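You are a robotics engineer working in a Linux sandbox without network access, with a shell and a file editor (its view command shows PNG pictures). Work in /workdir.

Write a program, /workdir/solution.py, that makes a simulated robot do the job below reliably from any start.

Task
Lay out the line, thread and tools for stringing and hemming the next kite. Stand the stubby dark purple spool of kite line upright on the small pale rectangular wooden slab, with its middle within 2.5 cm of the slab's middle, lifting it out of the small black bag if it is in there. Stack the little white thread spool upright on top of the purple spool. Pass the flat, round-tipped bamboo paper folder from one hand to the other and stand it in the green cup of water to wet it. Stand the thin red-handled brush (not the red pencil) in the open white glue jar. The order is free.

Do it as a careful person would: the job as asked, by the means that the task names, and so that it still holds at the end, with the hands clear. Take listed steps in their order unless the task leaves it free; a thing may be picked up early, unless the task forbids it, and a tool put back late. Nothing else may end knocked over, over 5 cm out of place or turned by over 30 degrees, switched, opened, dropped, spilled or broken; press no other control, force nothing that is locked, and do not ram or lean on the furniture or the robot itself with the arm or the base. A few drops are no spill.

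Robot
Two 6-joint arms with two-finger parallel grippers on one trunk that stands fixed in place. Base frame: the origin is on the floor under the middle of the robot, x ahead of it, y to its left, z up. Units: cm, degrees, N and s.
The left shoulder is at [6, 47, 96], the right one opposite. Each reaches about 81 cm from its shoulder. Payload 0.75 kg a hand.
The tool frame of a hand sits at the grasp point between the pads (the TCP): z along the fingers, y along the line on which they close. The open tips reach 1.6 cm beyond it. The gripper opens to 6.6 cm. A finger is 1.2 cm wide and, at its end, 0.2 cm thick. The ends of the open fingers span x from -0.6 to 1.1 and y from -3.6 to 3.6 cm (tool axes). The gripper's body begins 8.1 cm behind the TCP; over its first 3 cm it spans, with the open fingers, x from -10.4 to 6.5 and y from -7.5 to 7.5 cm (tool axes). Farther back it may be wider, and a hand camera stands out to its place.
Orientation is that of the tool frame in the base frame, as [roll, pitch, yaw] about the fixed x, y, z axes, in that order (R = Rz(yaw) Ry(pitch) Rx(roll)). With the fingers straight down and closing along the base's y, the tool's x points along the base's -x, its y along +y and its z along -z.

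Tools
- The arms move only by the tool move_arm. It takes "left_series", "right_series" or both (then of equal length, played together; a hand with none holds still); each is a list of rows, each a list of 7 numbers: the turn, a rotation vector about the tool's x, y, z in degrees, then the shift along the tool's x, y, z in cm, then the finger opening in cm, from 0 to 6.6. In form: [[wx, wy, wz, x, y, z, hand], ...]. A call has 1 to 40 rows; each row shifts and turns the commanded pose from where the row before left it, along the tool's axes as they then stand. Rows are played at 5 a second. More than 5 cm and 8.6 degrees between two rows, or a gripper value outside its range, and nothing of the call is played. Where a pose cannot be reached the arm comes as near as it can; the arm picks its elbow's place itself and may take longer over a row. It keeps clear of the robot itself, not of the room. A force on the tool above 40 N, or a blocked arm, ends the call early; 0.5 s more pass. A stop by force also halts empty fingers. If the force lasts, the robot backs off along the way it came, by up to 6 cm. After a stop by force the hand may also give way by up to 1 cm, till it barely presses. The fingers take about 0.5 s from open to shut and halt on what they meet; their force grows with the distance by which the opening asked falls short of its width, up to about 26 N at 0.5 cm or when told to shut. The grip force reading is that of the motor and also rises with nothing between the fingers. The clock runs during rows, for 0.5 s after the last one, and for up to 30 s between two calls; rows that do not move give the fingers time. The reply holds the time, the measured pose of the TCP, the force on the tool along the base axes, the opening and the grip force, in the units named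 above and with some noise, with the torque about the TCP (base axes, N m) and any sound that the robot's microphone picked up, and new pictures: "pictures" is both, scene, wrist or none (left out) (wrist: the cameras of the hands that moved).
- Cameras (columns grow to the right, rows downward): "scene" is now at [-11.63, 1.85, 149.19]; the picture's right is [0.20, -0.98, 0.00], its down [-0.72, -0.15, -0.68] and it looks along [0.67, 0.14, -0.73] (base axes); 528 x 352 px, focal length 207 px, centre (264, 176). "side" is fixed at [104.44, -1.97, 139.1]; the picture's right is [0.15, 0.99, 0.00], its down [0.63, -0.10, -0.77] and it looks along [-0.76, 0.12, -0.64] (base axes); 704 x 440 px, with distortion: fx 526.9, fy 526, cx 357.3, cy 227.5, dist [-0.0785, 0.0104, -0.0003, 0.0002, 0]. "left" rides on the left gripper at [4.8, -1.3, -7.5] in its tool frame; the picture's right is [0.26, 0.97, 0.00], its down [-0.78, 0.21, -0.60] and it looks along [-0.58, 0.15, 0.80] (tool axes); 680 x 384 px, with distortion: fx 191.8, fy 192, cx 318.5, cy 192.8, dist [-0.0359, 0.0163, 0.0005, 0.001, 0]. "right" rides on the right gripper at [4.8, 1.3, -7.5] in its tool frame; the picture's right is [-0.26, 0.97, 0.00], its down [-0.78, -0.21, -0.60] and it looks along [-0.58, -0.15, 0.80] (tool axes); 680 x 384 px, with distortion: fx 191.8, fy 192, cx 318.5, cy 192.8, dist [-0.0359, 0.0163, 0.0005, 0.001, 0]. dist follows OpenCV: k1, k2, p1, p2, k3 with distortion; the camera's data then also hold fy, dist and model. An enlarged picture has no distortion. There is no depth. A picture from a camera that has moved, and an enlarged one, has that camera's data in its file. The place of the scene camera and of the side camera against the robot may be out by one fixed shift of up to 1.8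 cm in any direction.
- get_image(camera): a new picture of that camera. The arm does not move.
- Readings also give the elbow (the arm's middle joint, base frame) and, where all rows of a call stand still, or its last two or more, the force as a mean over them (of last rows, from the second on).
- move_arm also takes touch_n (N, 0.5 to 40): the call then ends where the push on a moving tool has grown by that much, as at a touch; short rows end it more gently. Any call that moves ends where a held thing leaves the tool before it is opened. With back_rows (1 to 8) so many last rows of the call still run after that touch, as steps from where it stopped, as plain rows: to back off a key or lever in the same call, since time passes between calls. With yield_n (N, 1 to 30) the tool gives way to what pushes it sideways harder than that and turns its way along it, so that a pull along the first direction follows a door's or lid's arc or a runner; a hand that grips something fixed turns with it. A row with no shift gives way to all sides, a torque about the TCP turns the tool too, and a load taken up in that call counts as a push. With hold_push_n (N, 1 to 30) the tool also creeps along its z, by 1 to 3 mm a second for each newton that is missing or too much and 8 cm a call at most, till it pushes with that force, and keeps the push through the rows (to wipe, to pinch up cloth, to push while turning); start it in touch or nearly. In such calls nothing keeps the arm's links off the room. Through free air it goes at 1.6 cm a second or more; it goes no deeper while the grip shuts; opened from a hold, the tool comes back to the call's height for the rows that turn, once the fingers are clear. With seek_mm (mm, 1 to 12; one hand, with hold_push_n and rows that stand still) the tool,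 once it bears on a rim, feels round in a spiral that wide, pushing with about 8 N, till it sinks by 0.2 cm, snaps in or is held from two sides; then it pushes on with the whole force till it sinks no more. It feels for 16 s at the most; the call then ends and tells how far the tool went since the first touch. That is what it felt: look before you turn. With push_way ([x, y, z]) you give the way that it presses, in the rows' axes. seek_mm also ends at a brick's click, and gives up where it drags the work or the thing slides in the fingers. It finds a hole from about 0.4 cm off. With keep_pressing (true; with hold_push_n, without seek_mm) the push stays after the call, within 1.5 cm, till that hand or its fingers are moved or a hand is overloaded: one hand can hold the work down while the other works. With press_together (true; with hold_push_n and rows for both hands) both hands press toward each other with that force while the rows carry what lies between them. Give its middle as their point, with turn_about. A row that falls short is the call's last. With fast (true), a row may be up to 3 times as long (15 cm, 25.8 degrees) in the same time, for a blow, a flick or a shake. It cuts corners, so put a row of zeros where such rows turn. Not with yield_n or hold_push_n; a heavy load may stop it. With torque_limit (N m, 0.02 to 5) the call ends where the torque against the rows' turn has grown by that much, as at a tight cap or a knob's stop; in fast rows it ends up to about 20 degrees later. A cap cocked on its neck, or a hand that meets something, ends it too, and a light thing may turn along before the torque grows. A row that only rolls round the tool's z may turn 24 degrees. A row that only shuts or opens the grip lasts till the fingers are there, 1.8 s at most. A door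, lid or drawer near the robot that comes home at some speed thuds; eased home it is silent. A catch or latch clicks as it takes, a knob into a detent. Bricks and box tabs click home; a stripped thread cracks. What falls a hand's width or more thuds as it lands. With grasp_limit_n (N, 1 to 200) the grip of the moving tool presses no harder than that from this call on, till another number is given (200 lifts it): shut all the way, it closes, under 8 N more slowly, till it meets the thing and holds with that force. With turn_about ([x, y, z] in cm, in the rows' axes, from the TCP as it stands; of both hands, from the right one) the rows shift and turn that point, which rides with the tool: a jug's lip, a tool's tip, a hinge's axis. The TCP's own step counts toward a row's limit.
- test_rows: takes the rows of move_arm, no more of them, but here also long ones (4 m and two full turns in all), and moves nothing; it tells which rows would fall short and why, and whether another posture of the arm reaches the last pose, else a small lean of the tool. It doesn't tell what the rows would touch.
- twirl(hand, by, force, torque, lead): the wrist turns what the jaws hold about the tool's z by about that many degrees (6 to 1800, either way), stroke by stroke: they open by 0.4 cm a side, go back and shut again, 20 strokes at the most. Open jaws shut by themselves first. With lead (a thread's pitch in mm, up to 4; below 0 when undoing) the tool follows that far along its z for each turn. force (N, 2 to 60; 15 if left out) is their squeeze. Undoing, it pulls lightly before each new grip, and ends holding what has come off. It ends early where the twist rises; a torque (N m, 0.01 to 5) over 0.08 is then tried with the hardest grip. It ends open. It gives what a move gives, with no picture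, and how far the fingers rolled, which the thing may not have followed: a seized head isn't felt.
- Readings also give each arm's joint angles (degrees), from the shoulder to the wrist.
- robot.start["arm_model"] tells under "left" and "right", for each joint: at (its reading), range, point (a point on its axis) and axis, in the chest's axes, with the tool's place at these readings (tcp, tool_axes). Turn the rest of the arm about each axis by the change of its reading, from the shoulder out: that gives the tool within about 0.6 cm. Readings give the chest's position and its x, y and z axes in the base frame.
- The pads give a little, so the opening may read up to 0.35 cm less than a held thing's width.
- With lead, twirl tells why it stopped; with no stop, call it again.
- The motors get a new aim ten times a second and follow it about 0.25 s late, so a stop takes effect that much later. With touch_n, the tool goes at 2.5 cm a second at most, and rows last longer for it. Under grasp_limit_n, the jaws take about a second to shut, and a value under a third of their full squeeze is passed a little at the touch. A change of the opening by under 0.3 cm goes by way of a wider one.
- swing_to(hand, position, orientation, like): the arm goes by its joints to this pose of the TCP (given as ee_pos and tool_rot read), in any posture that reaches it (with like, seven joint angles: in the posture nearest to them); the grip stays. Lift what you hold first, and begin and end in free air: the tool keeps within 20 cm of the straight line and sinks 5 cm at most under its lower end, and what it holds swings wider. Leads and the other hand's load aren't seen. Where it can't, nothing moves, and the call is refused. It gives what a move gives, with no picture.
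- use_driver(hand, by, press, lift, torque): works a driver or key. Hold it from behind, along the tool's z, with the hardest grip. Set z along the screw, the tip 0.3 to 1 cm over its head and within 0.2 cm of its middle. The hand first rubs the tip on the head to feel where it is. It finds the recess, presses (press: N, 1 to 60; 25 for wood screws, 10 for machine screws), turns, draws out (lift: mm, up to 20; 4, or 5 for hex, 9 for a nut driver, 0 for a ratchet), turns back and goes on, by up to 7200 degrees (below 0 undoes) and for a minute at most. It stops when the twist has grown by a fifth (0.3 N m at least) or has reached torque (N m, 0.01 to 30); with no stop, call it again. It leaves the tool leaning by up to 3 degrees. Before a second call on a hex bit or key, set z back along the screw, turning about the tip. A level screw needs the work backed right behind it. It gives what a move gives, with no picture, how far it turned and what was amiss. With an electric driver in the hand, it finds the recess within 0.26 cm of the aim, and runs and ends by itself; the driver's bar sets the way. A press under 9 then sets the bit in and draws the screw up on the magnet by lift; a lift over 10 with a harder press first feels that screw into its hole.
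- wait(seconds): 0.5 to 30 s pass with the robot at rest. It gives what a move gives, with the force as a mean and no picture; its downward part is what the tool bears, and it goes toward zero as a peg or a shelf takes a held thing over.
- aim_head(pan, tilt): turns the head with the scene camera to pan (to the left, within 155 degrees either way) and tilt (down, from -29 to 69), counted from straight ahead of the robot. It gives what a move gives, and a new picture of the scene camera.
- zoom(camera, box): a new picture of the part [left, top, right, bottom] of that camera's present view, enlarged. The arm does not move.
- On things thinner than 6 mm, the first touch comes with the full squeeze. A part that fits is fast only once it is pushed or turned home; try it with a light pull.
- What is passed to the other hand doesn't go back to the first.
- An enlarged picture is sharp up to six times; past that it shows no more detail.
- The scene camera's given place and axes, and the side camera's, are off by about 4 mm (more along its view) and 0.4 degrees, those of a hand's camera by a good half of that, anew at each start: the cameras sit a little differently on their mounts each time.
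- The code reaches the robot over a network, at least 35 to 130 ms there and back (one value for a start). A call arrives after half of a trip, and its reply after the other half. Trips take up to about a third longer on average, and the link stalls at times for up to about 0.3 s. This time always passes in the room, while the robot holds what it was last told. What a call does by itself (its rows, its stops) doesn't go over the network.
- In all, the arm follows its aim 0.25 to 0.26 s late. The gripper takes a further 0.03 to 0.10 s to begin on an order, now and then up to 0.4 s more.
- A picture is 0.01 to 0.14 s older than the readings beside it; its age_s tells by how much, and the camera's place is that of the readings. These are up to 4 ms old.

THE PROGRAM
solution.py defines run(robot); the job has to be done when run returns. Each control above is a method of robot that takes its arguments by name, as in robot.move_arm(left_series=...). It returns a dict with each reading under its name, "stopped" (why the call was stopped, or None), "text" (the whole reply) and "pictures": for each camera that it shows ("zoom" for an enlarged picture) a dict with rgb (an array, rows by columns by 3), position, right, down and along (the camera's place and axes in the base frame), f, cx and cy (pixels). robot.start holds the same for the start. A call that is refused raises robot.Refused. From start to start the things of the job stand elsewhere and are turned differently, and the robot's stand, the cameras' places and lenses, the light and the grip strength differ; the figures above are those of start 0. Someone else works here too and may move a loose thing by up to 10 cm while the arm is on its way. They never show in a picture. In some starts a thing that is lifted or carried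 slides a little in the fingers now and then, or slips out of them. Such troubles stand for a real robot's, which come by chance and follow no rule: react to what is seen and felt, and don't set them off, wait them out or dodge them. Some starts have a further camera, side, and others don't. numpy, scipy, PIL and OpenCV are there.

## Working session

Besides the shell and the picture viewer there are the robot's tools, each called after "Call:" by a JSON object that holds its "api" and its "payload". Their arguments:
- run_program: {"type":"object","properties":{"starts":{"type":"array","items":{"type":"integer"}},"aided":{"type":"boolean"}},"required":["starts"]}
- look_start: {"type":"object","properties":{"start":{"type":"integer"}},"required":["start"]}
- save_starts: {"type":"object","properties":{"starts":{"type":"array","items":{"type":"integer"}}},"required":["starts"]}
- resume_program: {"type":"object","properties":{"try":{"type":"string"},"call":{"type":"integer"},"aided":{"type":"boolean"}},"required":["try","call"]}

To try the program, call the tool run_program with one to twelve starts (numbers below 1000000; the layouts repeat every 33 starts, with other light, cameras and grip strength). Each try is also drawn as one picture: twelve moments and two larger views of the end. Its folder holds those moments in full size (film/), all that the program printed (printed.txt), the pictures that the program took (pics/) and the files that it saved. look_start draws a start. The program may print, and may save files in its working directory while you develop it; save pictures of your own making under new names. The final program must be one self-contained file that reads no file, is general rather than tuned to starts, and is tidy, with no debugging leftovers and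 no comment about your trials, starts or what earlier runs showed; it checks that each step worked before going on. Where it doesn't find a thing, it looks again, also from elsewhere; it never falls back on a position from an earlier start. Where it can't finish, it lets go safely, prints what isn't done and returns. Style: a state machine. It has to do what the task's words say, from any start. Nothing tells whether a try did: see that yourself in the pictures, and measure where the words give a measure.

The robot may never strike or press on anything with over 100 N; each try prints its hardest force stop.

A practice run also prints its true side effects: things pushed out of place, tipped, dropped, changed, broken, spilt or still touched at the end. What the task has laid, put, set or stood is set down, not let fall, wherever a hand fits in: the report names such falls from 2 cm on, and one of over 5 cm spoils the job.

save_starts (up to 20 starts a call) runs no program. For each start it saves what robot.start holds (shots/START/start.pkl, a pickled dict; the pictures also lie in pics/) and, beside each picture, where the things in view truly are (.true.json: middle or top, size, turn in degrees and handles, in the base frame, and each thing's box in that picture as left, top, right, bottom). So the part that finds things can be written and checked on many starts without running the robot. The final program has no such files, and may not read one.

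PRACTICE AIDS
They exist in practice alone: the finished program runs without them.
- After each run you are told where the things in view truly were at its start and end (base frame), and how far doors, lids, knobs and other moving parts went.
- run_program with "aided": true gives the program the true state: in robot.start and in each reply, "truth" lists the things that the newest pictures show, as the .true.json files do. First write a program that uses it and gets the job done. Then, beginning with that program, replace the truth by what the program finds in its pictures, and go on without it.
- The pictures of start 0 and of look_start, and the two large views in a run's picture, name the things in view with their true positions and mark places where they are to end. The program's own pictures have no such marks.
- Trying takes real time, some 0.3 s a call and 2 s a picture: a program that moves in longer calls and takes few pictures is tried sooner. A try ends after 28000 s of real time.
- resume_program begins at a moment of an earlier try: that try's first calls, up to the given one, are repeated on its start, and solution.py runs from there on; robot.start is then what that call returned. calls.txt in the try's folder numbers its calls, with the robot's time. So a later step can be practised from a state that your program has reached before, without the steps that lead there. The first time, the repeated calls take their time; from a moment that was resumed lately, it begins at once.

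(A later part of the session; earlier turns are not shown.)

```bash
cd /workdir; cat src/30_view.py src/40_rig.py
```

```text
# ---------------------------------------------------------------- pictures

# From red, green and blue to brightness, red over blue, and green over both.
OPPONENT = np.float32([[1 / 3, 1 / 3, 1 / 3], [1, 0, -1], [-0.5, 1, -0.5]]).T

# Colours as boxes (lowest, highest) of those three, in logarithms and counted from the table's.
COLOURS = {
    "wood": ((-0.55, -0.24, -0.09), (0.55, 0.24, 0.09)),
    "plain wood": ((-0.6, -0.16, -0.035), (0.6, 0.16, 0.035)),
    "pale": ((0.1, -0.36, 0.01), (3, 0.3, 0.2)),
    "white": ((-0.25, -0.7, -0.045), (3, -0.22, 0.05)),
    "light": ((0.2, -0.75, -0.06), (3, 0.1, 0.2)),
    "green": ((-0.6, -3, 0.08), (3, -0.6, 1)),
    "red": ((-0.9, 0.15, -1), (1.4, 3, -0.1)),
    "purple": ((-1.6, -0.7, -0.6), (1.2, 0, -0.065)),
    "mauve": ((-1.4, -0.85, -0.6), (3, -0.1, -0.015)),
    "grey": ((-4, -0.8, -0.075), (0.35, -0.2, 0.05)),
    "black": ((-4, -0.7, -0.075), (-0.3, -0.12, 0.05)),
}
COLOUR_FADE = np.float32([0.25, 0.12, 0.04])


def blur(image, sigma):
    return cv2.GaussianBlur(image, (0, 0), sigma)


def sample(image, pixels, outside=0):
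    """Values of an image at any array of (column, row) places."""
    flat = pixels.reshape(-1, 2).astype(np.float32)
    padded = np.pad(flat, ((0, 1024 - len(flat) % 1024), (0, 0))).reshape(-1, 1024, 2)
    values = cv2.remap(image, padded, None, cv2.INTER_LINEAR, borderValue=outside)
    return values.reshape(-1, *image.shape[2:])[:len(flat)].reshape(pixels.shape[:-1] + image.shape[2:])


def disc(radius):
    return cv2.getStructuringElement(cv2.MORPH_ELLIPSE, (2 * round(radius) + 1,) * 2)


def erode(mask, radius):
    return cv2.erode(np.uint8(mask), disc(radius)) > 0


def dilate(mask, radius):
    return cv2.dilate(np.uint8(mask), disc(radius)) > 0


def likeness(colour, name):
    """From 0 to 1: how well colours, counted from the table's, fit a named one."""
    low, high = np.float32(COLOURS[name])
    depth = np.minimum(colour - low, high - colour) / COLOUR_FADE
    return np.clip(np.minimum(np.minimum(depth[..., 0], depth[..., 1]), depth[..., 2]) + 0.5, 0, 1)


def stitch(images, axis):
    """Joins neighbouring pictures, evening out their exposures at the seams."""
    whole = np.float32(images[0])
    for image in map(np.float32, images[1:]):
        gain = np.median((whole.take(-1, axis) + 1) / (image.take(0, axis) + 1), 0)
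        whole = np.concatenate([whole, image * gain], axis)
    return whole


def camera_pose(picture):
    axes = np.array([picture["right"], picture["down"], picture["along"]]).T
    return pose(Rotation.from_matrix(axes).as_matrix(), picture["position"])


class View:
    """A picture, the camera that took it, and the part of it that the robot leaves clear."""

    def __init__(self, picture, camera):
        self.rgb, self.pose = picture["rgb"], camera
        self.focal = np.float32([picture["f"], picture.get("fy", picture["f"])])
        self.centre = np.float32([picture["cx"], picture["cy"]]) - 0.5
        self.distortion = picture.get("dist")
        self.clear = np.ones(self.rgb.shape[:2], np.float32)
        self.wood = None
        self.masks, self.softened = {}, {}

    @cached_property
    def colour(self):
        return blur(np.log(self.rgb.astype(np.float32) + 6) @ OPPONENT, 0.8)

    @cached_property
    def tone(self):
        """The picture on a scale on which light and dark edges count about alike."""
        return blur(np.sqrt(self.rgb.astype(np.float32)) @ OPPONENT * np.float32([1, 1.5, 2.5]), 0.8)

    @cached_property
    def sharp_edges(self):
        """Cosine and sine of twice each edge's direction, scaled by how plain the edge is."""
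        gx, gy = [cv2.Scharr(self.tone, -1, dx, 1 - dx, scale=1 / 32) for dx in (1, 0)]
        xx, yy, xy = [product @ np.ones(3, np.float32) for product in (gx * gx, gy * gy, gx * gy)]
        return np.dstack([yy - xx, -2 * xy]) * (self.clear / (blur(xx + yy, 2) + 0.01))[..., None]

    def edges(self, softness):
        """The edges, spread over about this many pixels."""
        softness = round(softness)
        if softness and softness not in self.softened:
            self.softened[softness] = blur(self.sharp_edges, softness) * float(np.hypot(1, softness / 1.3))
        return self.softened.get(softness, self.sharp_edges)

    def mask(self, name):
        if name not in self.masks:
            self.masks[name] = likeness(self.colour - self.wood, name)
        return self.masks[name]

    def project(self, points, camera=None):
        camera = np.float32(self.pose if camera is None else camera)
        x, y, depth = camera[:3, :3].T @ np.float32(points).reshape(-1, 3).T + inv(camera)[:3, 3:]
        depth = np.maximum(depth, 1e-3)
        x, y = np.clip(x / depth, -4, 4), np.clip(y / depth, -4, 4)
        if self.distortion is not None:
            k1, k2, p1, p2 = map(float, self.distortion[:4])
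            r2 = x * x + y * y
            gain = 1 + k1 * r2 + k2 * r2 * r2 + 2 * p1 * y + 2 * p2 * x
            x, y = x * gain + p2 * r2, y * gain + p1 * r2
        pixels = [value * focal + centre for value, focal, centre in zip((x, y), self.focal, self.centre)]
        return np.stack(pixels, -1).reshape(np.shape(points)[:-1] + (2,))

    def pixel_size(self, point):
        return float(length(point - self.pose[:3, 3]) / self.focal[0])

    def without(self, bodies):
        """The clear part of the picture, less what these convex bodies hide."""
        clear = self.clear.copy()
        for local in (apply(inv(self.pose), corners) for corners in bodies):
            if local[:, 2].max() > 1:
                pixels = local[:, :2] / np.maximum(local[:, 2:], 0.3) * self.focal + self.centre
                hull = cv2.convexHull(np.int32(pixels))
                cv2.polylines(cv2.fillConvexPoly(clear, hull, 0), [hull], True, 0, 5)
        return clear


def mount_error(views):
    """How far a hand's camera sits off its given place, from the outline of the open fingers.

    The views are posed in the tool frame.
    """
    points, tangents = [], []
    for mirror in ([1, 1, 1], [1, -1, 1]):
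        front, back = np.array([0.9, 3.3, 1.58]), np.array([-0.13, 3.3, 1.58])
        for start, run, count in ((front, back - front, 10), (back, [-0.65, 0, -4], 20),
                                  (front - 0.03 * Y, [0.465, 1.83, -3], 20)):
            points.append((start + np.outer(np.linspace(0.08, 0.92, count), run)) * mirror)
            tangents.append(np.tile(unit(np.multiply(run, mirror)), (count, 1)))
    points, tangents = np.vstack(points), np.vstack(tangents)
    along = views[0].project(points + 0.05 * tangents) - views[0].project(points)
    across = unit(along[:, ::-1] * [1, -1])

    def contrast(errors, gap):
        pixels = views[0].project(points - errors[:, None])
        steps = [sample(v.tone, pixels + gap * across) - sample(v.tone, pixels - gap * across) for v in views]
        return np.sqrt(length(np.array(steps))).mean((0, 2))

    rough = climb(lambda e: contrast(e, 2.5), [0.22, 0.18, 0.3], rounds=2, tries=1500)
    return rough + climb(lambda e: contrast(rough + e, 1), [0.05, 0.05, 0.1], rounds=7)


class TableMap:
    """The table top's extent and wood grain, against which the hands' cameras are located."""

    CORNER, SIZE = np.array([14.0, -50.0]), np.array([68.0, 112.0])
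    LEVELS = ((0.4, 0.4, 1.6), (0.2, 0.18, 0.9))  # cell, finest and coarsest grain

    def __init__(self, view):
        self.layers = []
        for stage, (cell, _, _) in enumerate(self.LEVELS):
            xs, ys = [np.arange(low, low + size, cell) for low, size in zip(self.CORNER, self.SIZE)]
            points = np.float32(lattice(xs, ys, [TABLE])).reshape(len(xs), len(ys), 3)
            pixels = view.project(points)
            colour = sample(blur(view.colour, cell * 5), pixels)
            middle = (np.abs(points[..., :2] - self.CORNER - self.SIZE / 2) < self.SIZE / 4).all(-1)
            loose, plain = [likeness(colour - np.median(colour[middle], 0), name) * sample(view.clear, pixels) > 0.5
                            for name in ("wood", "plain wood")]
            patches = ndimage.label(erode(plain, 0.8 / cell))[0]
            large = dilate((patches > 0) & (np.bincount(patches.ravel())[patches] * cell ** 2 > 40), 0.8 / cell)
            wood = erode(loose, 0.6 / cell) & large
            self.layers.append((points, self.grain(colour, wood, stage), wood))
            if stage == 0:
                outline = cv2.boxPoints(cv2.minAreaRect(np.int32(np.argwhere(large)[:, ::-1])))
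                self.top = dilate(cv2.fillConvexPoly(np.zeros(wood.shape, np.uint8), np.int32(outline), 1), 1)
                self.points, self.bare, self.roomy = points, points[wood], points[erode(large, 3.5 / cell)]

    def colour_in(self, view):
        """The table's colour in a view; None if it shows too little of it."""
        pixels = view.project(self.bare)
        colours = sample(view.colour, pixels)[sample(view.clear, pixels) > 0.99]
        colours = colours[colours[:, 1] > 0.15]
        return np.median(colours, 0) if len(colours) > 80 else None

    def grain(self, colour, wood, stage):
        cell, fine, coarse = self.LEVELS[stage]
        weight = np.float32(wood)

        def smooth(image, size):
            return blur(image * weight, size / cell) / (blur(weight, size / cell) + 1e-4)

        band = smooth(colour[..., 0], fine) - smooth(colour[..., 0], coarse)
        return band / np.sqrt(smooth(band * band, 1.5 * coarse) + 0.015 ** 2) * weight

    def window(self, camera, stage):
        """The part of the map that a hand's camera sees in useful detail."""
        cell, radius = self.LEVELS[stage][0], min(40, 10 + 1.5 * (camera[2, 3] - TABLE))
        middle = np.clip(camera[:2, 3] + camera[:2, 2] * radius * 0.5 - self.CORNER, 0, self.SIZE)
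        low, high = np.int32(np.maximum(middle - radius, 0) / cell), np.int32((middle + radius) / cell)
        return [layer[low[0]:high[0], low[1]:high[1]] for layer in self.layers[stage]]

    def rectify(self, view, camera, points, stage):
        """The grain that a view shows at these table points, where it does, and how sharply."""
        cell, pixels = self.LEVELS[stage][0], view.project(points, camera)
        rays = points - np.float32(camera[:3, 3])
        footprint = (rays * rays).sum(-1) / np.abs(rays[..., 2]) / view.focal[0]
        colour = sample(view.colour, pixels)
        wood = likeness(blur(colour, 0.8) - view.wood, "wood") * sample(view.clear, pixels) > 0.5
        wood = erode(wood & (footprint < 0.7), 0.4 / cell)
        return self.grain(colour, wood, stage), wood, rays, 1 / (1 + (footprint / 0.3) ** 2)

    def search(self, view, turns, reach):
        """The likeliest camera poses among these turns, each shifted to where it fits best."""
        cell, camera = self.LEVELS[0][0], view.pose
        points, known, _ = self.window(camera, 0)
        seen, _, rays, weight = self.rectify(view, camera, points, 0)
        seen, pad, size = np.float32(seen * weight), int(reach / cell), seen.shape[::-1]
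        known = np.pad(known, pad)
        marks = np.float32([[0.3, 0.3], [0.7, 0.3], [0.7, 0.7], [0.3, 0.7]]) * np.float32(size)
        sights = rays[0, 0] + np.c_[marks[:, ::-1] * cell, np.zeros(4)]
        found = []
        for turn in rot(turns):
            turned = sights @ turn.T
            landed = (turned * (sights[:, 2:] / turned[:, 2:]) - rays[0, 0])[:, 1::-1] / cell
            warped = cv2.warpPerspective(seen, cv2.getPerspectiveTransform(marks, np.float32(landed)), size)
            match = cv2.matchTemplate(known, warped, cv2.TM_CCORR) / (np.linalg.norm(warped) + 1e-6)
            shift = (np.array(np.unravel_index(match.argmax(), match.shape)) - pad) * cell
            found.append((match.max(), pose(turn @ camera[:3, :3], camera[:3, 3] + np.r_[shift, 0])))
        return [camera for _, camera in sorted(found, key=lambda entry: -entry[0])[:4]]

    def align(self, view, camera, stage):
        """Gauss-Newton fit of a camera's pose. Gives the correlation, pose and covariance."""
        cell = self.LEVELS[stage][0]
        points, known, mapped = self.window(camera, stage)
        for _ in range(20):
            seen, wood, rays, weight = self.rectify(view, camera, points, stage)
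            use = erode(wood & mapped, 1)
            if weight[use].sum() * cell ** 2 < 25:
                return 0, camera, None
            gx, gy = [slope[use] for slope in np.gradient((seen + known) / 2, cell)]
            a, b, rays, weight = seen[use], known[use], rays[use], weight[use]
            pull = np.stack([gx, gy, -(gx * rays[:, 0] + gy * rays[:, 1]) / rays[:, 2]], 1)
            slope, trust = np.float64(np.hstack([pull, np.cross(rays, pull)])), weight / (1 + (a - b) ** 2)
            normal = slope.T @ (slope * trust[:, None]) + np.diag([5] * 3 + [2000] * 3)
            step = 1.4 * np.linalg.solve(normal, slope.T @ (trust * (a - b)))
            camera = pose(rot(step[3:]) @ camera[:3, :3], camera[:3, 3] + step[:3])
            if length(step[:3]) + 20 * length(step[3:]) < 0.08 * cell:
                break
        match = (weight * a * b).sum() / np.sqrt((weight * a * a).sum() * (weight * b * b).sum())
        return match, camera, inv(normal) * 1.5 * max(0.1, 1 - match) / cell ** 2

    def locate(self, view):
        """The true pose of a hand's camera and its covariance; None where the grain won't tell."""
        steps = np.arange(-6, 7, 3) * DEG
        for turns, reach in ((np.zeros((1, 3)), 2), (lattice(steps, steps, np.arange(-9, 10, 3) * DEG), 5)):
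            for guess in self.search(view, turns, reach):
                match, camera, _ = self.align(view, guess, 0)
                if match > 0.55:
                    match, camera, covariance = self.align(view, camera, 1)
                    if match > 0.5:
                        return camera, covariance
        return None


# ---------------------------------------------------------------- the robot

class Setback(Exception):
    """A step did not work out; the job looks afresh and tries again."""


def between(arm, start, end):
    """Poses on a straight line, turned as the joints would turn the tool on their own way."""
    a, b = arm.angles_for(start), arm.angles_for(end)
    count = int(max(length(end[:3, 3] - start[:3, 3]) / 1.5, np.abs(b - a).max() / (5 * DEG))) + 2
    share = np.linspace(0, 1, count)[1:, None]
    poses = arm.true_pose(a + share * (b - a))
    poses[:, :3, 3] = start[:3, 3] + share * (end[:3, 3] - start[:3, 3])
    return poses


def route(arm, stops):
    """The poses from where the hand is through all the stops."""
    stops = [arm.pose, *stops]
    return np.concatenate([between(arm, a, b) for a, b in zip(stops, stops[1:])])


class Rig:
    """Moves the arms and takes the pictures."""

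    WORKPLACE = np.array([43.0, 5.0, TABLE])

    def __init__(self, robot):
        self.robot = robot
        self.arms = {side: Arm(robot.start, side) for side in SIDES}
        self.head = robot.start["pictures"]["scene"]
        self.head_error = np.zeros(3)
        self.table = None
        self.wood = {}

    def call(self, control, **arguments):
        try:
            reply = getattr(self.robot, control)(**arguments)
        except self.robot.Refused as refusal:
            raise Setback(f"{control} was refused: {refusal}") from refusal
        if "left_ee_pos" in reply:
            for arm in self.arms.values():
                arm.read(reply)
        return reply

    def swing(self, arm, target):
        """Goes to a pose by an absolute order, after which the commanded pose is known."""
        angles = arm.angles_for(target)
        aim = arm.skeleton(angles)[2]
        turn = Rotation.from_matrix(aim[:3, :3]).as_euler("xyz", degrees=True)
        reply = self.call("swing_to", hand=arm.side, position=aim[:3, 3].tolist(), orientation=turn.tolist())
        self.finish(arm, angles, reply)

    def finish(self, arm, command, reply):
        arm.aim_known = not reply["stopped"]
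        arm.command = command if arm.aim_known else arm.angles
        if reply["stopped"]:
            raise Setback(f"the {arm.side} arm was stopped: {reply['stopped']}")

    def play(self, arm, commands, openings):
        """Plays joint commands as rows of move_arm."""
        for first in range(0, len(commands), 40):
            part = commands[first:first + 40]
            aims = arm.skeleton(np.vstack([arm.command, part]))[2]
            steps = inv(aims[:-1]) @ aims[1:]
            rows = np.c_[rotvec(steps[:, :3, :3]) / DEG, steps[:, :3, 3], openings[first:first + 40]]
            arm.jaws, known = rows[-1, 6], arm.aim_known
            self.finish(arm, part[-1], self.call("move_arm", **{arm.side + "_series": rows.round(5).tolist()}))
            arm.aim_known = known

    def move(self, arm, stops, speed=18.0, opening=None, touching=False):
        """Moves smoothly through the stops, at up to about this many cm a second."""
        path = np.concatenate([[arm.pose], route(arm, stops)])
        angles, steps = arm.angles_for(path), inv(path[:-1]) @ path[1:]
        turning = min(7.0, 1.5 + speed * 0.4) * DEG
        rows = np.max([length(steps[:, :3, 3]) / (speed / 5), length(rotvec(steps[:, :3, :3])) / turning,
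                       np.abs(np.diff(angles, axis=0)).max(1) / (1.3 * turning)], 0)
        due = np.r_[0, np.cumsum(rows + 1e-6)]
        count = np.arange(int(np.ceil(due[-1] + 1.8)))
        pace = np.minimum(1, np.minimum((count + 1) / 2, (count[::-1] + 0.7) / 3))
        times = np.r_[np.cumsum(pace) / pace.sum(), 1] * due[-1]
        wanted = np.stack([np.interp(times, due, joint) for joint in angles.T], 1)
        before = arm.angles
        self.play(arm, arm.commands_along(wanted), np.full(len(wanted), arm.jaws if opening is None else opening))
        if arm.aim_known and not touching:
            arm.learn_friction(wanted[-1], arm.angles - before)

    def settle(self, arm, target, within=0.12):
        """Nudges the hand till it is on the target; gives how far off it stays."""
        for _ in range(2):
            if within < length(arm.pose[:3, 3] - target[:3, 3]) < 1.2:
                self.move(arm, [target], speed=3)
        return length(arm.pose[:3, 3] - target[:3, 3])

    def grip(self, arm, *openings):
        """Sets the jaws to each opening in turn while the arm stands still."""
        self.play(arm, np.tile(arm.command, (len(openings), 1)), np.clip(openings, 0, OPEN))

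    def map_table(self):
        """Turns the head to the table and maps that; gives the view from which it did."""
        sight = self.WORKPLACE - self.head["position"]
        tilt = np.arctan2(-sight[2], length(sight[:2])) / DEG
        self.head = self.call("aim_head", pan=0.0, tilt=float(tilt))["pictures"]["scene"]
        view = self.scene_view()
        self.table = TableMap(view)
        return self.prepare(view, "scene")

    def lower_head(self, view, by):
        """Corrects the scene camera's height above the table, which sets the map's scale."""
        self.head_error = by * Z
        view.pose = shifted(view.pose, -by * Z)
        self.table = TableMap(view)

    def find_mount(self, arm):
        pictures = self.hand_picture(arm), self.robot.start["pictures"][arm.side]
        arm.camera = shifted(arm.camera, mount_error([View(picture, arm.camera) for picture in pictures]))

    def prepare(self, view, camera):
        """Marks what the arms hide in a view and finds the table's colour in it."""
        for arm in self.arms.values():
            parts = [apply(arm.pose, part) for part in hand_parts(arm.opening)]
            (elbow, wrist, _), girth = arm.skeleton(arm.angles), lattice(*[[-3.5, 3.5]] * 3)
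            parts += [np.vstack([elbow + girth, end + girth]) for end in (arm.shoulder, wrist)]
            view.clear = view.without(parts[:4] if camera == arm.side else parts)
        if self.table:
            wood = self.table.colour_in(view)
            view.wood = self.wood[camera] = self.wood.get(camera, self.wood.get("scene")) if wood is None else wood
        return view

    def scene_view(self, point=WORKPLACE, tiles=2, focal=850):
        """An enlarged picture from the scene camera, put together from tiles x tiles zooms."""
        size = np.array(self.head["rgb"].shape[1::-1])
        span = np.round(size / np.gcd(*size) * np.ceil(np.gcd(*size) * self.head["f"] / focal))
        middle = View(self.head, camera_pose(self.head)).project(point + self.head_error)
        corner = np.clip(np.round(middle - span * tiles / 2), 0, size - span * tiles)

        def tile(column, row):
            low = corner + span * [column, row]
            return self.call("zoom", camera="scene", box=[int(v) for v in (*low, *(low + span))])["pictures"]["zoom"]

        grid = [[tile(column, row) for column in range(tiles)] for row in range(tiles)]
        picture = dict(grid[0][0], rgb=stitch([stitch([t["rgb"] for t in row], 1) for row in grid], 0))
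        return self.prepare(View(picture, shifted(camera_pose(picture), -self.head_error)), "scene")

    def hand_picture(self, arm):
        return self.call("get_image", camera=arm.side)["pictures"][arm.side]

    def hand_view(self, arm):
        """A picture from a hand's camera, by which the arm also learns where it really is."""
        view = self.prepare(View(self.hand_picture(arm), arm.pose @ arm.camera), arm.side)
        located = self.table.locate(view)
        if located:
            arm.learn(*located)
            view.pose = arm.pose @ arm.camera
        return view
```

```bash
cd /workdir; cat src/50_things.py src/60_plan.py
```

```text
# ---------------------------------------------------------------- the things

class Edge:
    """The outline of one convex part of a thing in one view, less what nearer parts hide."""

    def __init__(self, view, at, part, nearer):
        corners, self.colour, weight = part
        self.view, self.pixel = view, view.pixel_size(at[:3, 3])
        pixels = view.project(apply(at, corners))
        order = cv2.convexHull(pixels, returnPoints=False)[:, 0]
        self.hull, loop = pixels[order], corners[np.r_[order, order[0]]]
        run = np.r_[0, np.cumsum(length(np.diff(loop, axis=0)))]
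        count = int(np.clip(run[-1] * 2, 10, 44))
        marks = (np.arange(count) + 0.5) * run[-1] / count
        points, ahead = [np.stack([np.interp(marks + step, run, c) for c in loop.T], 1) for step in (-0.03, 0.03)]
        shown = [all(cv2.pointPolygonTest(edge.hull, pixel.tolist(), True) < -1 for edge in nearer)
                 for pixel in view.project(apply(at, points))]
        self.points, self.ahead = np.float32(points[shown]), np.float32(ahead[shown])
        breadth = 2 * cv2.contourArea(self.hull) / (cv2.arcLength(self.hull, True) + 1e-6) * self.pixel
        self.weight = weight * np.clip(breadth / 0.4, 0.01, 1) * run[-1] / count / max(self.pixel, 0.06)

    def evidence(self, poses, softness):
        """For each pose: how much of the outline the view confirms, and how much it could show."""
        pixels, ahead = [self.view.project(apply(np.float32(poses), p)) for p in (self.points, self.ahead)]
        along = np.moveaxis(ahead - pixels, -1, 0)
        x, y = along / (np.hypot(*along) + 1e-6)
        edges = sample(self.view.edges(softness / self.pixel), pixels)
        seen = np.tanh(np.maximum(edges[..., 0] * (x * x - y * y) + edges[..., 1] * 2 * x * y, -0.3))
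        inward = np.stack([-y, x], -1) * max(2, 0.8 * softness / self.pixel)
        if self.colour:
            inside, outside = sample(self.view.mask(self.colour), np.array([pixels + inward, pixels - inward]))
            seen = (seen - 0.6 * outside * np.clip(1 - 2 * seen, 0, 1)) * (0.2 + 0.8 * inside)
        clear = sample(self.view.clear, pixels) * (1 - 0.8 * sample(self.view.mask("black"), pixels + inward))
        return self.weight * np.array([(seen * clear).sum(-1), clear.sum(-1)])


class Shape:
    """Convex parts, each as (corners, colour, weight), that can be fitted to pictures."""

    def __init__(self, parts):
        self.parts = parts
        self.corners = np.vstack([corners for corners, _, _ in parts])
        self.half = np.abs(self.corners).max(0)

    def matcher(self, views, at):
        """A function that tells, from 0 to 1, how well poses near this one fit the views."""
        edges, whole = [], 0
        for view in views:
            nearer = []
            for part in sorted(self.parts, key=lambda part: view.pixel_size(apply(at, part[0]).mean(0))):
                nearer.append(Edge(view, at, part, nearer))
            edges += [edge for edge in nearer if len(edge.points)]
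            whole = max(whole, sum(edge.weight * len(edge.points) for edge in nearer))

        def match(poses, softness=0, credit=0):
            confirmed, shown = sum(edge.evidence(poses, softness) for edge in edges)
            hidden = 0.35 * np.maximum(whole - shown, 0)
            return (confirmed + credit * hidden) / (shown + hidden)

        return match

    def fit(self, views, guess, spread, pivot=None, softness=0.2):
        """The best match near a guess, and its pose. The spread is along and about the pivot's axes."""
        pivot = pose(place=guess[:3, 3]) if pivot is None else pivot
        match, best = self.matcher(views, guess), np.zeros(6)

        def moved(steps):
            return pivot @ pose(rot((steps * spread)[..., 3:]), (steps * spread)[..., :3]) @ inv(pivot) @ guess

        for soft, reach, rounds in ((softness, 1, 3), (0, 0.3, 4)):
            best = best + climb(lambda e: match(moved(best + e), soft) - 0.004 * ((best + e) ** 2).sum(-1),
                                reach * (np.array(spread) > 0), rounds)
        return float(match(moved(best))), moved(best)

    def best_of(self, views, stacks, spread, sifting=1):
        """The best fit from among stacks of similar poses, which the first few views sift."""
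        trials, guesses = [], []
        for poses in filter(len, stacks):
            scores = self.matcher(views[:sifting], poses[len(poses) // 2])(poses, 0.25)
            trials += [(scores[i], poses[i]) for i in np.argsort(-scores)[:60]]
        for _, trial in sorted(trials, key=lambda entry: -entry[0])[:400]:
            if len(guesses) < 5 and all(length((trial - guess)[:3, 2:].T).sum() > 1.3 for guess in guesses):
                guesses.append(trial)
        return best_fit(self.fit(views, guess, spread) for guess in guesses)


def best_fit(fits):
    return max(fits, key=lambda fit: fit[0], default=(0, None))


class Thing(Shape):
    """A thing of the job. Its frame is at its middle, with z up when it stands.

    Each way in which it can rest is given as its turns, and as (point, colour) pairs that a
    place must show to be worth trying. A match under `least` does not count as finding it.
    """

    def __init__(self, name, least, parts, rests):
        super().__init__(parts)
        self.name, self.least, self.rests = name, least, rests
        self.body = filled(self.corners)
        self.width = 2 * self.corners[self.corners[:, 2] > 0, 1].max()
        self.is_stick = self.half[2] > 5 * self.half[1]
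        self.sliding = [0.3, 0.3, 0, 0, 0, 0.3 / self.half.max()]
        self.pose, self.seen = None, False

    @property
    def place(self):
        return self.pose[:3, 3]

    @property
    def top(self):
        return self.place + Z * self.half[2]

    @property
    def stands(self):
        return abs(self.pose[2, 2]) > 0.6

    def resting(self, view, ground):
        """Stacks of poses in which it might rest on these points, by the colours in a view."""
        for turns, probes in self.rests:
            for turn in turns:
                places = ground - Z * (self.corners @ turn[2]).min()
                for point, colour in probes:
                    places = places[sample(view.mask(colour), view.project(places + turn @ point)) > 0.2]
                yield pose(turn, places)

    def leaning(self, vessel):
        """Stacks of poses in which it might lean on a vessel's rim from within."""
        for toward, spin in zip(*combinations(circle(30), circle(30)[:6])):
            veer, lean, inset = combinations(np.arange(-12, 13, 6) * DEG, np.arange(14, 43, 4) * DEG, [0.5, 1, 1.5])
            turns = rot(level(toward + veer + 90 * DEG) * lean[:, None]) @ about(Z, spin)
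            yield self.sunk(vessel, turns, vessel.half[0] - inset, 0.5)

    def sunk(self, vessel, turns, offset, foot):
        """Poses that cross a vessel's mouth this far off its middle, with the foot this high."""
        axis = turns[..., 2]
        inside = (2 * vessel.half[2] - foot) / axis[:, 2:]
        return pose(turns, vessel.top + level(bearing(axis)) * offset[:, None] + axis * (self.half[2] - inside))

    def upper_end(self):
        """The part that shows above a vessel. A red handle may be pale with glue by then."""
        return Shape([(np.maximum(corners, [-9, -9, 2]), None if colour == "red" else colour, weight)
                      for corners, colour, weight in self.parts if corners[:, 2].max() > 2])


def turned(*profile):
    """Corners of a round body, from its (radius, z) pairs."""
    return np.vstack([level(circle(9)) * radius + Z * z for radius, z in profile])


def lying(headings):
    return about(Z, headings) @ about(Y, 90 * DEG)


def spool(name, least, flange, waist, hole, height, colour, end_colour):
    parts = [(turned((waist, -height / 2), (waist, height / 2)), colour, 0.7)]
    for end in (-height / 2, height / 2):
        parts += [(turned((flange, end)), end_colour, 1), (turned((hole, end * 1.001)), None, 1.4)]
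    return Thing(name, least, parts, [([np.eye(3)], [(0.6 * flange * X + height / 2 * Z, end_colour)]),
                                      (lying(circle(12)[:15]), [(-waist * X, colour)])])


def make_things():
    slab = Thing("slab", 0.55,
                 [(lattice([-5.5, 5.5], [-8, 8], [0.45]), "pale", 1), (lattice([-5.5, 5.5], [-8, 8], [-0.45]), None, 0.3)],
                 [(about(Z, circle(8)), [(4 * X + 6 * Y, "pale"), (-4 * X, "pale")])])
    cup = Thing("cup", 0.35,
                [(turned((3.1, -4.25), (3.85, 4.25)), "green", 1), (turned((3.8, 4.25)), "green", 1)],
                [([np.eye(3)], [(-3 * Z, "green")])])
    jar = Thing("glue jar", 0.38,
                [(turned((3.0, -4.6), (3.38, -4.2), (3.38, 2.0), (2.8, 3.0)), "light", 1),
                 (turned((2.8, 4.55)), "light", 0.6), (turned((2.4, 4.6)), None, 0.6)],
                [([np.eye(3)], [(0 * Z, "light")])])
    purple = spool("purple spool", 0.25, 2.1, 1.85, 0.8, 4.0, "purple", "mauve")
    white = spool("white spool", 0.42, 1.4, 1.25, 0.33, 4.3, "white", "white")
    flank = np.array([[0, 1.05, 7.45], [0, 1.05, -5.7], [0, 0.8, -6.6], [0, 0.3, -7.4]])
    folder = Thing("paper folder", 0.54,
                   [(np.vstack([flank, flank * [1, -1, 1]]) + X * face, "pale", 1) for face in (-0.33, 0.33)],
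                   [(lying(circle(5)), [(5 * Z, "pale"), (-5 * Z, "pale")])])
    head = np.vstack([lattice([-0.3, 0.3], [-0.5, 0.5], [-4.7]), lattice([-0.2, 0.2], [-0.62, 0.62], [-8.65])])
    brush = Thing("brush", 0.35,
                  [(turned((0.35, -4.7), (0.28, 8.65)), "red", 1), (head, "light", 1.5)],
                  [(lying(circle(5)), [(along * Z, "red")]) for along in (-3, 5)])
    return slab, cup, jar, purple, white, folder, brush


class Bench:
    """Where the things on the table were last seen."""

    def __init__(self, rig):
        self.rig = rig
        self.things = make_things()
        self.slab, self.cup, self.jar, self.purple, self.white, self.folder, self.brush = self.things
        self.vessels = {self.folder: self.cup, self.brush: self.jar}
        self.bag = None

    def support(self, points, border=0.0):
        """The height of the table or the slab at these points."""
        if self.slab.pose is None:
            return np.full(len(points), TABLE)
        over = (np.abs(apply(inv(self.slab.pose), points)) < self.slab.half + border)[:, :2].all(-1)
        return np.where(over, self.slab.top[2], TABLE)

    def ground(self, thing, reach):
        """The points on which a thing may rest, within some reach of where it was."""
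        points = self.rig.table.points[self.rig.table.top]
        if thing is not self.slab:
            points[:, 2] = self.support(points)
        if thing is self.white and self.purple.seen and self.purple.stands:
            points = np.vstack([points, self.purple.top + lattice(*[np.arange(-1.6, 1.7, 0.4)] * 2, [0])])
        return points if thing.pose is None else points[length((points - thing.place)[:, :2]) < reach]

    def sightings(self, thing, views, reach):
        """Fits of a thing, the likeliest first: where it was, in its vessel, at rest anywhere."""
        if thing.pose is not None and not (thing.is_stick and thing.stands):
            yield thing.fit(views, thing.pose, thing.sliding)
        vessel = self.vessels.get(thing)
        for view in views:
            yield thing.best_of(sorted(views, key=lambda other: other is not view),
                                thing.resting(view, self.ground(thing, reach)), thing.sliding)
            if view is views[0] and vessel and vessel.seen:
                match, at = thing.upper_end().best_of(views, thing.leaning(vessel), [0.2] * 3 + [0.03, 0.03, 0.1], 3)
                yield match + thing.least - 0.44, at

    def locate(self, thing, views, reach=np.inf, margin=0.0):
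        """Finds a thing in the views; tells whether they show it."""
        best = 0, None
        for sighting in self.sightings(thing, views, reach):
            best = best_fit([best, sighting])
            if best[0] > thing.least + 0.2:
                break
        if best[1] is not None and len(views) > 1 and best[0] < 0.7:
            propped = thing.fit(views, best[1], [0.3, 0.3, 0.3] + [0.25 / thing.half.max()] * 3)
            best = propped if propped[0] > best[0] + 0.12 else best
        if best[0] > thing.least + margin:
            thing.pose = best[1]
        return best[0] > thing.least + margin

    def review(self, views, needed, held):
        """Finds the needed thing anew, and any other that has left its place; tells if one has."""
        moved = False
        for thing in self.things:
            if thing is held or not thing.seen or thing.is_stick and thing.stands:
                continue
            before = thing.pose
            gone = thing.matcher(views, before)(before, 0.15, credit=1) < thing.least - 0.05
            if thing is needed:
                if not self.locate(thing, views, reach=13 if gone else 3) and gone:
                    raise Setback(f"the {thing.name} is no longer in sight")
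            elif gone:
                self.locate(thing, views, reach=13, margin=0.12)
            moved |= length(thing.place - before[:3, 3]) > 0.8 or thing.pose[:3, 2] @ before[:3, 2] < 0.98
        return moved

    def locate_bag(self, views):
        """Finds the bag's rim, as the oval that is darkest within and lightest without."""
        ring, table = level(circle(10)), self.rig.table
        spools = [apply(thing.pose, thing.corners) for thing in (self.purple, self.white) if thing.seen]
        layers = [np.dstack([view.mask("grey") + view.mask("black"), view.without(spools)]) for view in views]

        def rims(ovals):
            radii = 5.8 + ovals[:, 2:] @ [ring[:, 0] ** 2, ring[:, 1] ** 2, ring[:, 0] * ring[:, 1]]
            return (ovals[:, :2] @ [X, Y] + Z * (TABLE + 2.5))[:, None] + radii[..., None] * ring

        def contrast(ovals):
            bands = rims(ovals) + np.multiply.outer(np.outer([-1, 1], [0.3, 0.8, 1.3]), ring[None])
            seen = np.array([sample(layer, view.project(bands)) for view, layer in zip(views, layers)])
            step, clear = seen[:, 0, ..., 0] - 0.8 * seen[:, 1, ..., 0], seen[..., 1].min(1)
            return (step * clear).mean((0, 1, 3)) - 0.005 * (ovals[:, 2:] ** 4).sum(1)

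        ovals = np.pad(table.points[::3, ::3, :2][table.top[::3, ::3]], ((0, 0), (0, 3)))
        rough = ovals[contrast(ovals).argmax()]
        best = rough + climb(lambda steps: contrast(rough + steps), [1.5, 1.5, 0.7, 0.7, 0.7], tries=300)[None]
        if contrast(best)[0] > 0.2:
            self.bag = rims(best)[0]

    def by_bag(self, thing):
        """Whether a spool stands in the bag or against it."""
        if self.bag is None or thing.is_stick or not thing.stands:
            return False
        return self.bag_gap(thing.place) < thing.half[0] + 1

    def bag_gap(self, points):
        """How far points lie outside the bag's rim; below zero within it."""
        middle, rim = self.bag.mean(0), self.bag
        normals = unit(np.cross(np.roll(rim, -1, 0) - np.roll(rim, 1, 0), Z))
        return ((points - middle) @ normals.T - ((rim - middle) * normals).sum(1)).max(-1)

    def obstacles(self, ignored=None, with_bag=True):
        """Points to keep the hands off: the things, the bag and the robot's own stand."""
        points = [apply(thing.pose, thing.body) for thing in self.things
                  if thing.pose is not None and thing is not ignored]
        if self.bag is not None and with_bag:
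            points += [self.bag, self.bag + 2.5 * Z]
        for arm in self.rig.arms.values():
            stand = [lattice([18.5], np.linspace(0, 1.2, 24) * arm.shoulder[1], [83.5]),
                     arm.shoulder + turned((9, -9), (8, -4), (8, 1))[::3]]
            points.append(np.vstack(stand) + arm.errors[16:19])
        return np.vstack(points)


# ---------------------------------------------------------------- planning

HOVER = 7.0  # how far above a grip the hand stops to look
RETREAT = 7.0  # how far a hand draws back from what it has let go


def gap_to(points, poses, corners):
    """For each pose of a convex body: about how far it stays from the nearest of the points."""
    faces = np.unique(ConvexHull(corners).equations.round(3), axis=0)
    heights = np.float32(faces @ inv(poses)).reshape(-1, 4) @ np.float32(np.c_[points, np.ones(len(points))].T)
    return heights.reshape(len(poses), len(faces), len(points)).max(1).min(1)


def room_for(corners, poses, obstacles):
    """The same, with the table as a further obstacle."""
    return np.minimum(gap_to(obstacles, poses, corners), apply(poses, corners)[..., 2].min(-1) - TABLE)


def hand_room(poses, opening, obstacles):
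    """The room around a hand. Only its fingers may come near things and down to the table."""
    parts = hand_parts(opening)
    return np.min([gap_to(obstacles, poses, part) for part in parts[:2]]
                  + [room_for(part, poses, obstacles) - 0.5 for part in parts[2:]], 0)


def effort(arm, poses, ways, opening, obstacles):
    """A cost for each tool pose, with its ways in and out; infinite where it can't be taken."""
    stations = [poses] + [shifted(poses, way) for way in ways]
    slack = np.min([arm.slack(station) for station in stations], 0)
    cost, fit = np.full(len(poses), np.inf), slack > 1.5
    room = np.min([hand_room(station[fit], opening, obstacles) for station in stations], 0)
    tilt = np.arccos(np.clip(-poses[fit, 2, 2], -1, 1))
    cost[fit] = np.where(room > 0.1, 6 / (slack[fit] + 3) + 0.5 / (np.abs(room) + 0.3) + 0.4 * tilt ** 2, np.inf)
    return cost


@dataclass
class Places:
    """Poses to which a thing may be brought, the ways back from them, and their own costs."""

    poses: np.ndarray
    ways: np.ndarray
    costs: np.ndarray


@dataclass
class Choice:
    """A tool pose, or a thing's pose with the way back from it, and what it costs."""

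    cost: float = np.inf
    pose: np.ndarray = None
    way: np.ndarray = None

    def __bool__(self):
        return bool(np.isfinite(self.cost))


class Planner:
    """Chooses grips, places and ways that are within reach and clear of everything else."""

    # The second hand takes the folder's square end, in line with it and by its flat faces.
    END_GRIPS = pose(about(Z, [90 * DEG, -90 * DEG]) @ about(X, 180 * DEG), 5.75 * Z) @ pose(place=-PAD_MIDDLE * X)

    def __init__(self, bench):
        self.bench = bench

    def pick_opening(self, thing):
        return thing.width + (0.8 if self.bench.by_bag(thing) else 1.7)

    @staticmethod
    def release_opening(thing):
        return min(OPEN, thing.width + 2.2)

    @staticmethod
    def way_out(thing, tools):
        """A stick is left by drawing straight back, a spool by rising."""
        return -RETREAT * tools[..., :3, 2] if thing.is_stick else RETREAT * Z

    def grips(self, arm, thing, holds):
        """Tool poses that take a thing at these places along its axis, and their costs."""
        headings = circle(15) if thing.stands else bearing(thing.pose[:3, 2]) + circle(180)
        heading, tilt, hold = combinations(headings, np.arange(-40, 57, 8) * DEG, holds)
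        turns, points = hand_turn(heading, tilt), apply(thing.pose, np.outer(hold, Z))
        by_bag = self.bench.by_bag(thing)
        under = np.minimum(0.6 if by_bag else 1.3, points[:, 2] - self.bench.support(points, thing.width / 2 + 0.8))
        pads = PAD_MIDDLE * X + np.outer(FINGERTIP - (under - 0.55 * np.abs(np.sin(tilt))) / np.cos(tilt), Z)
        poses = pose(turns, points) @ pose(place=-pads)
        costs = effort(arm, poses, [HOVER * Z], self.pick_opening(thing), self.bench.obstacles(thing, not by_bag))
        costs += (0.2 if thing.is_stick else 1.2) * tilt ** 2 + 0.05 * np.abs(hold - holds[0])
        if by_bag:
            side = 1 if self.bench.bag_gap(thing.place) > -1 else -1
            for finger in (-1, 1):
                costs += 1.5 * np.exp(-0.5 * side * self.bench.bag_gap(points + finger * turns[..., 1] * thing.half[0]))
        return poses, costs

    def goals(self, thing, target):
        """Where a thing may end: a stick slightly aslant in its vessel, a spool upright on top."""
        if thing.is_stick:
            toward, lean, spin = combinations(circle(30), [11 * DEG, 19 * DEG], circle(30))
            turns = about(Z, toward) @ about(Y, lean) @ about(Z, spin + toward / 2)
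            poses = thing.sunk(target, turns, np.full(len(turns), target.half[0] - 2.05), 0.75)
            to_mouth = target.top - apply(poses, [-thing.half[2] * Z])[:, 0]
            return Places(poses, 1.3 * to_mouth, 2 * (lean - 11 * DEG))
        yaw, flip = combinations(circle(15), circle(180))
        poses = pose(about(Z, yaw) @ about(X, flip), target.top + Z * (thing.half[2] + 0.05))
        return Places(poses, np.tile(3 * Z, (len(poses), 1)), np.zeros(len(poses)))

    def spare_places(self, arm, thing):
        """Free places on the table, from which a lying thing is easy to stand up."""
        points, obstacles = self.bench.rig.table.roomy, self.bench.obstacles(thing)
        index, veer, spin = combinations(np.arange(0, len(points), len(points) // 40 + 1), circle(45), circle(180))
        reach = points[index] - arm.shoulder
        upright = thing.stands and not thing.is_stick
        turns = about(Z, veer) @ about(X, spin) if upright else lying(bearing(-reach) + veer) @ about(Z, spin)
        poses = pose(turns, points[index] + Z * (thing.half[2 if upright else 0] + 0.1))
        room = gap_to(obstacles, poses, lattice(*np.outer(thing.half, [-1, 1])))
        costs = np.abs(length(reach[:, :2]) - 52) / 8 + (0 if upright else 3 * (1 - np.cos(veer)))
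        return Places(poses, np.tile(4 * Z, (len(poses), 1)), np.where(room > 2.5, costs, np.inf))

    def meetings(self, giver, taker):
        """Where the folder may be held out for the other hand to take it."""
        folder, obstacles = self.bench.folder, self.bench.obstacles(self.bench.folder)
        x, y, z, veer, slope, spin = combinations([-5, 2, 9], [-12, -3, 6], [9, 13, 19], [-25 * DEG, 0, 25 * DEG],
                                                  [35 * DEG, 50 * DEG], circle(180))
        turns = about(Z, bearing(taker.shoulder - giver.shoulder) + veer) @ about(Y, 90 * DEG - slope) @ about(Z, spin)
        poses = pose(turns, np.c_[self.bench.rig.table.roomy[:, 0].min() + 12 + x, y, TABLE + z])
        costs = np.min([self.taking_effort(taker, poses @ grip) for grip in self.END_GRIPS], 0) + 0.05 * z
        room = room_for(lattice(*np.outer(folder.half, [-1, 1])), poses, obstacles)
        standing = np.array([thing.place for thing in self.bench.things[1:] if thing.seen and thing.stands])
        costs += 3 / (length((poses[:, None, :3, 3] - standing)[..., :2]).min(1) + 1)
        return Places(poses, np.zeros((len(poses), 3)), np.where(room > 2, costs, np.inf))

    def taking_effort(self, taker, tools):
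        return effort(taker, tools, [-RETREAT * tools[:, :3, 2]], OPEN, self.bench.obstacles(self.bench.folder))

    def room_between_hands(self, tool):
        """How far a hand that holds the folder so, in its frame, stays from the taking hand."""
        points = np.vstack([filled(part, 2) for part in hand_parts(self.release_opening(self.bench.folder))])
        return np.min([gap_to(points, inv(tool) @ grip, part) for grip in self.END_GRIPS for part in hand_parts(4)], 0)

    def placing(self, arm, thing, grip, places):
        """The best of the places for a thing that sits in the tool frame at `grip`."""
        usable = np.flatnonzero(np.isfinite(places.costs))
        tools, ways = places.poses[usable] @ inv(grip), places.ways[usable]
        if not len(usable):
            return Choice()
        costs = places.costs[usable] + effort(arm, tools, [ways, self.way_out(thing, tools)],
                                              self.release_opening(thing), self.bench.obstacles(thing))
        sight = unit(tools[:, :3, 3] - self.bench.rig.head["position"])
        costs += 2.5 * np.maximum((tools[:, :3, 2] * sight)[:, :2].sum(1), 0) ** 2  # such a hand blocks the view
        return Choice(costs.min(), places.poses[usable][costs.argmin()], ways[costs.argmin()])

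    def picking(self, arm, thing, holds, places, to_pass=False):
        """The best grip by which a thing can be both taken and brought to one of the places."""
        poses, costs = self.grips(arm, thing, holds)
        if to_pass:
            room = self.room_between_hands(inv(thing.pose) @ poses)
            costs += np.where(room > 1.5, 2 / np.maximum(room, 1.5), np.inf)
        best = Choice()
        for i in np.argsort(costs):
            if costs[i] + places.costs.min() + 0.4 >= best.cost:
                break
            cost = costs[i] + self.placing(arm, thing, inv(poses[i]) @ thing.pose, places).cost
            if cost < best.cost:
                best = Choice(cost, poses[i])
        return best

    def way(self, arm, target, opening, load=None, grip=None):
        """Stops on the lowest way to a target that keeps the hand and its load well clear."""
        obstacles, start, ways = self.bench.obstacles(load), arm.pose, []
        for height in np.arange(min(start[2, 3], target[2, 3]), max(start[2, 3], target[2, 3], 98) + 6, 3):
            stops = [shifted(end, Z * (height - end[2, 3])) for end in (start, target) if end[2, 3] < height] + [target]
            poses = route(arm, stops)
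            room = hand_room(poses, opening, obstacles)
            room = np.minimum(room, poses[:, 2, 3] - FINGERTIP - TABLE)
            if load:
                room = np.minimum(room, room_for(lattice(*np.outer(load.half, [-1, 1])), poses @ grip, obstacles))
            from_ends = np.minimum(*[length((poses - end)[:, :2, 3]) + length((poses - end)[:, :3, :3]).sum(1) * 4
                                     for end in (start, target)])
            lack = np.max(np.minimum(2.5, min(room[0], room[-1]) - 0.3 + from_ends) - room)
            ways.append((max(lack, 0) + 0.3 * max(0, -arm.slack(poses).min()), stops))
            if ways[-1][0] == 0:
                break
        return min(ways, key=lambda entry: entry[0])[1]
```

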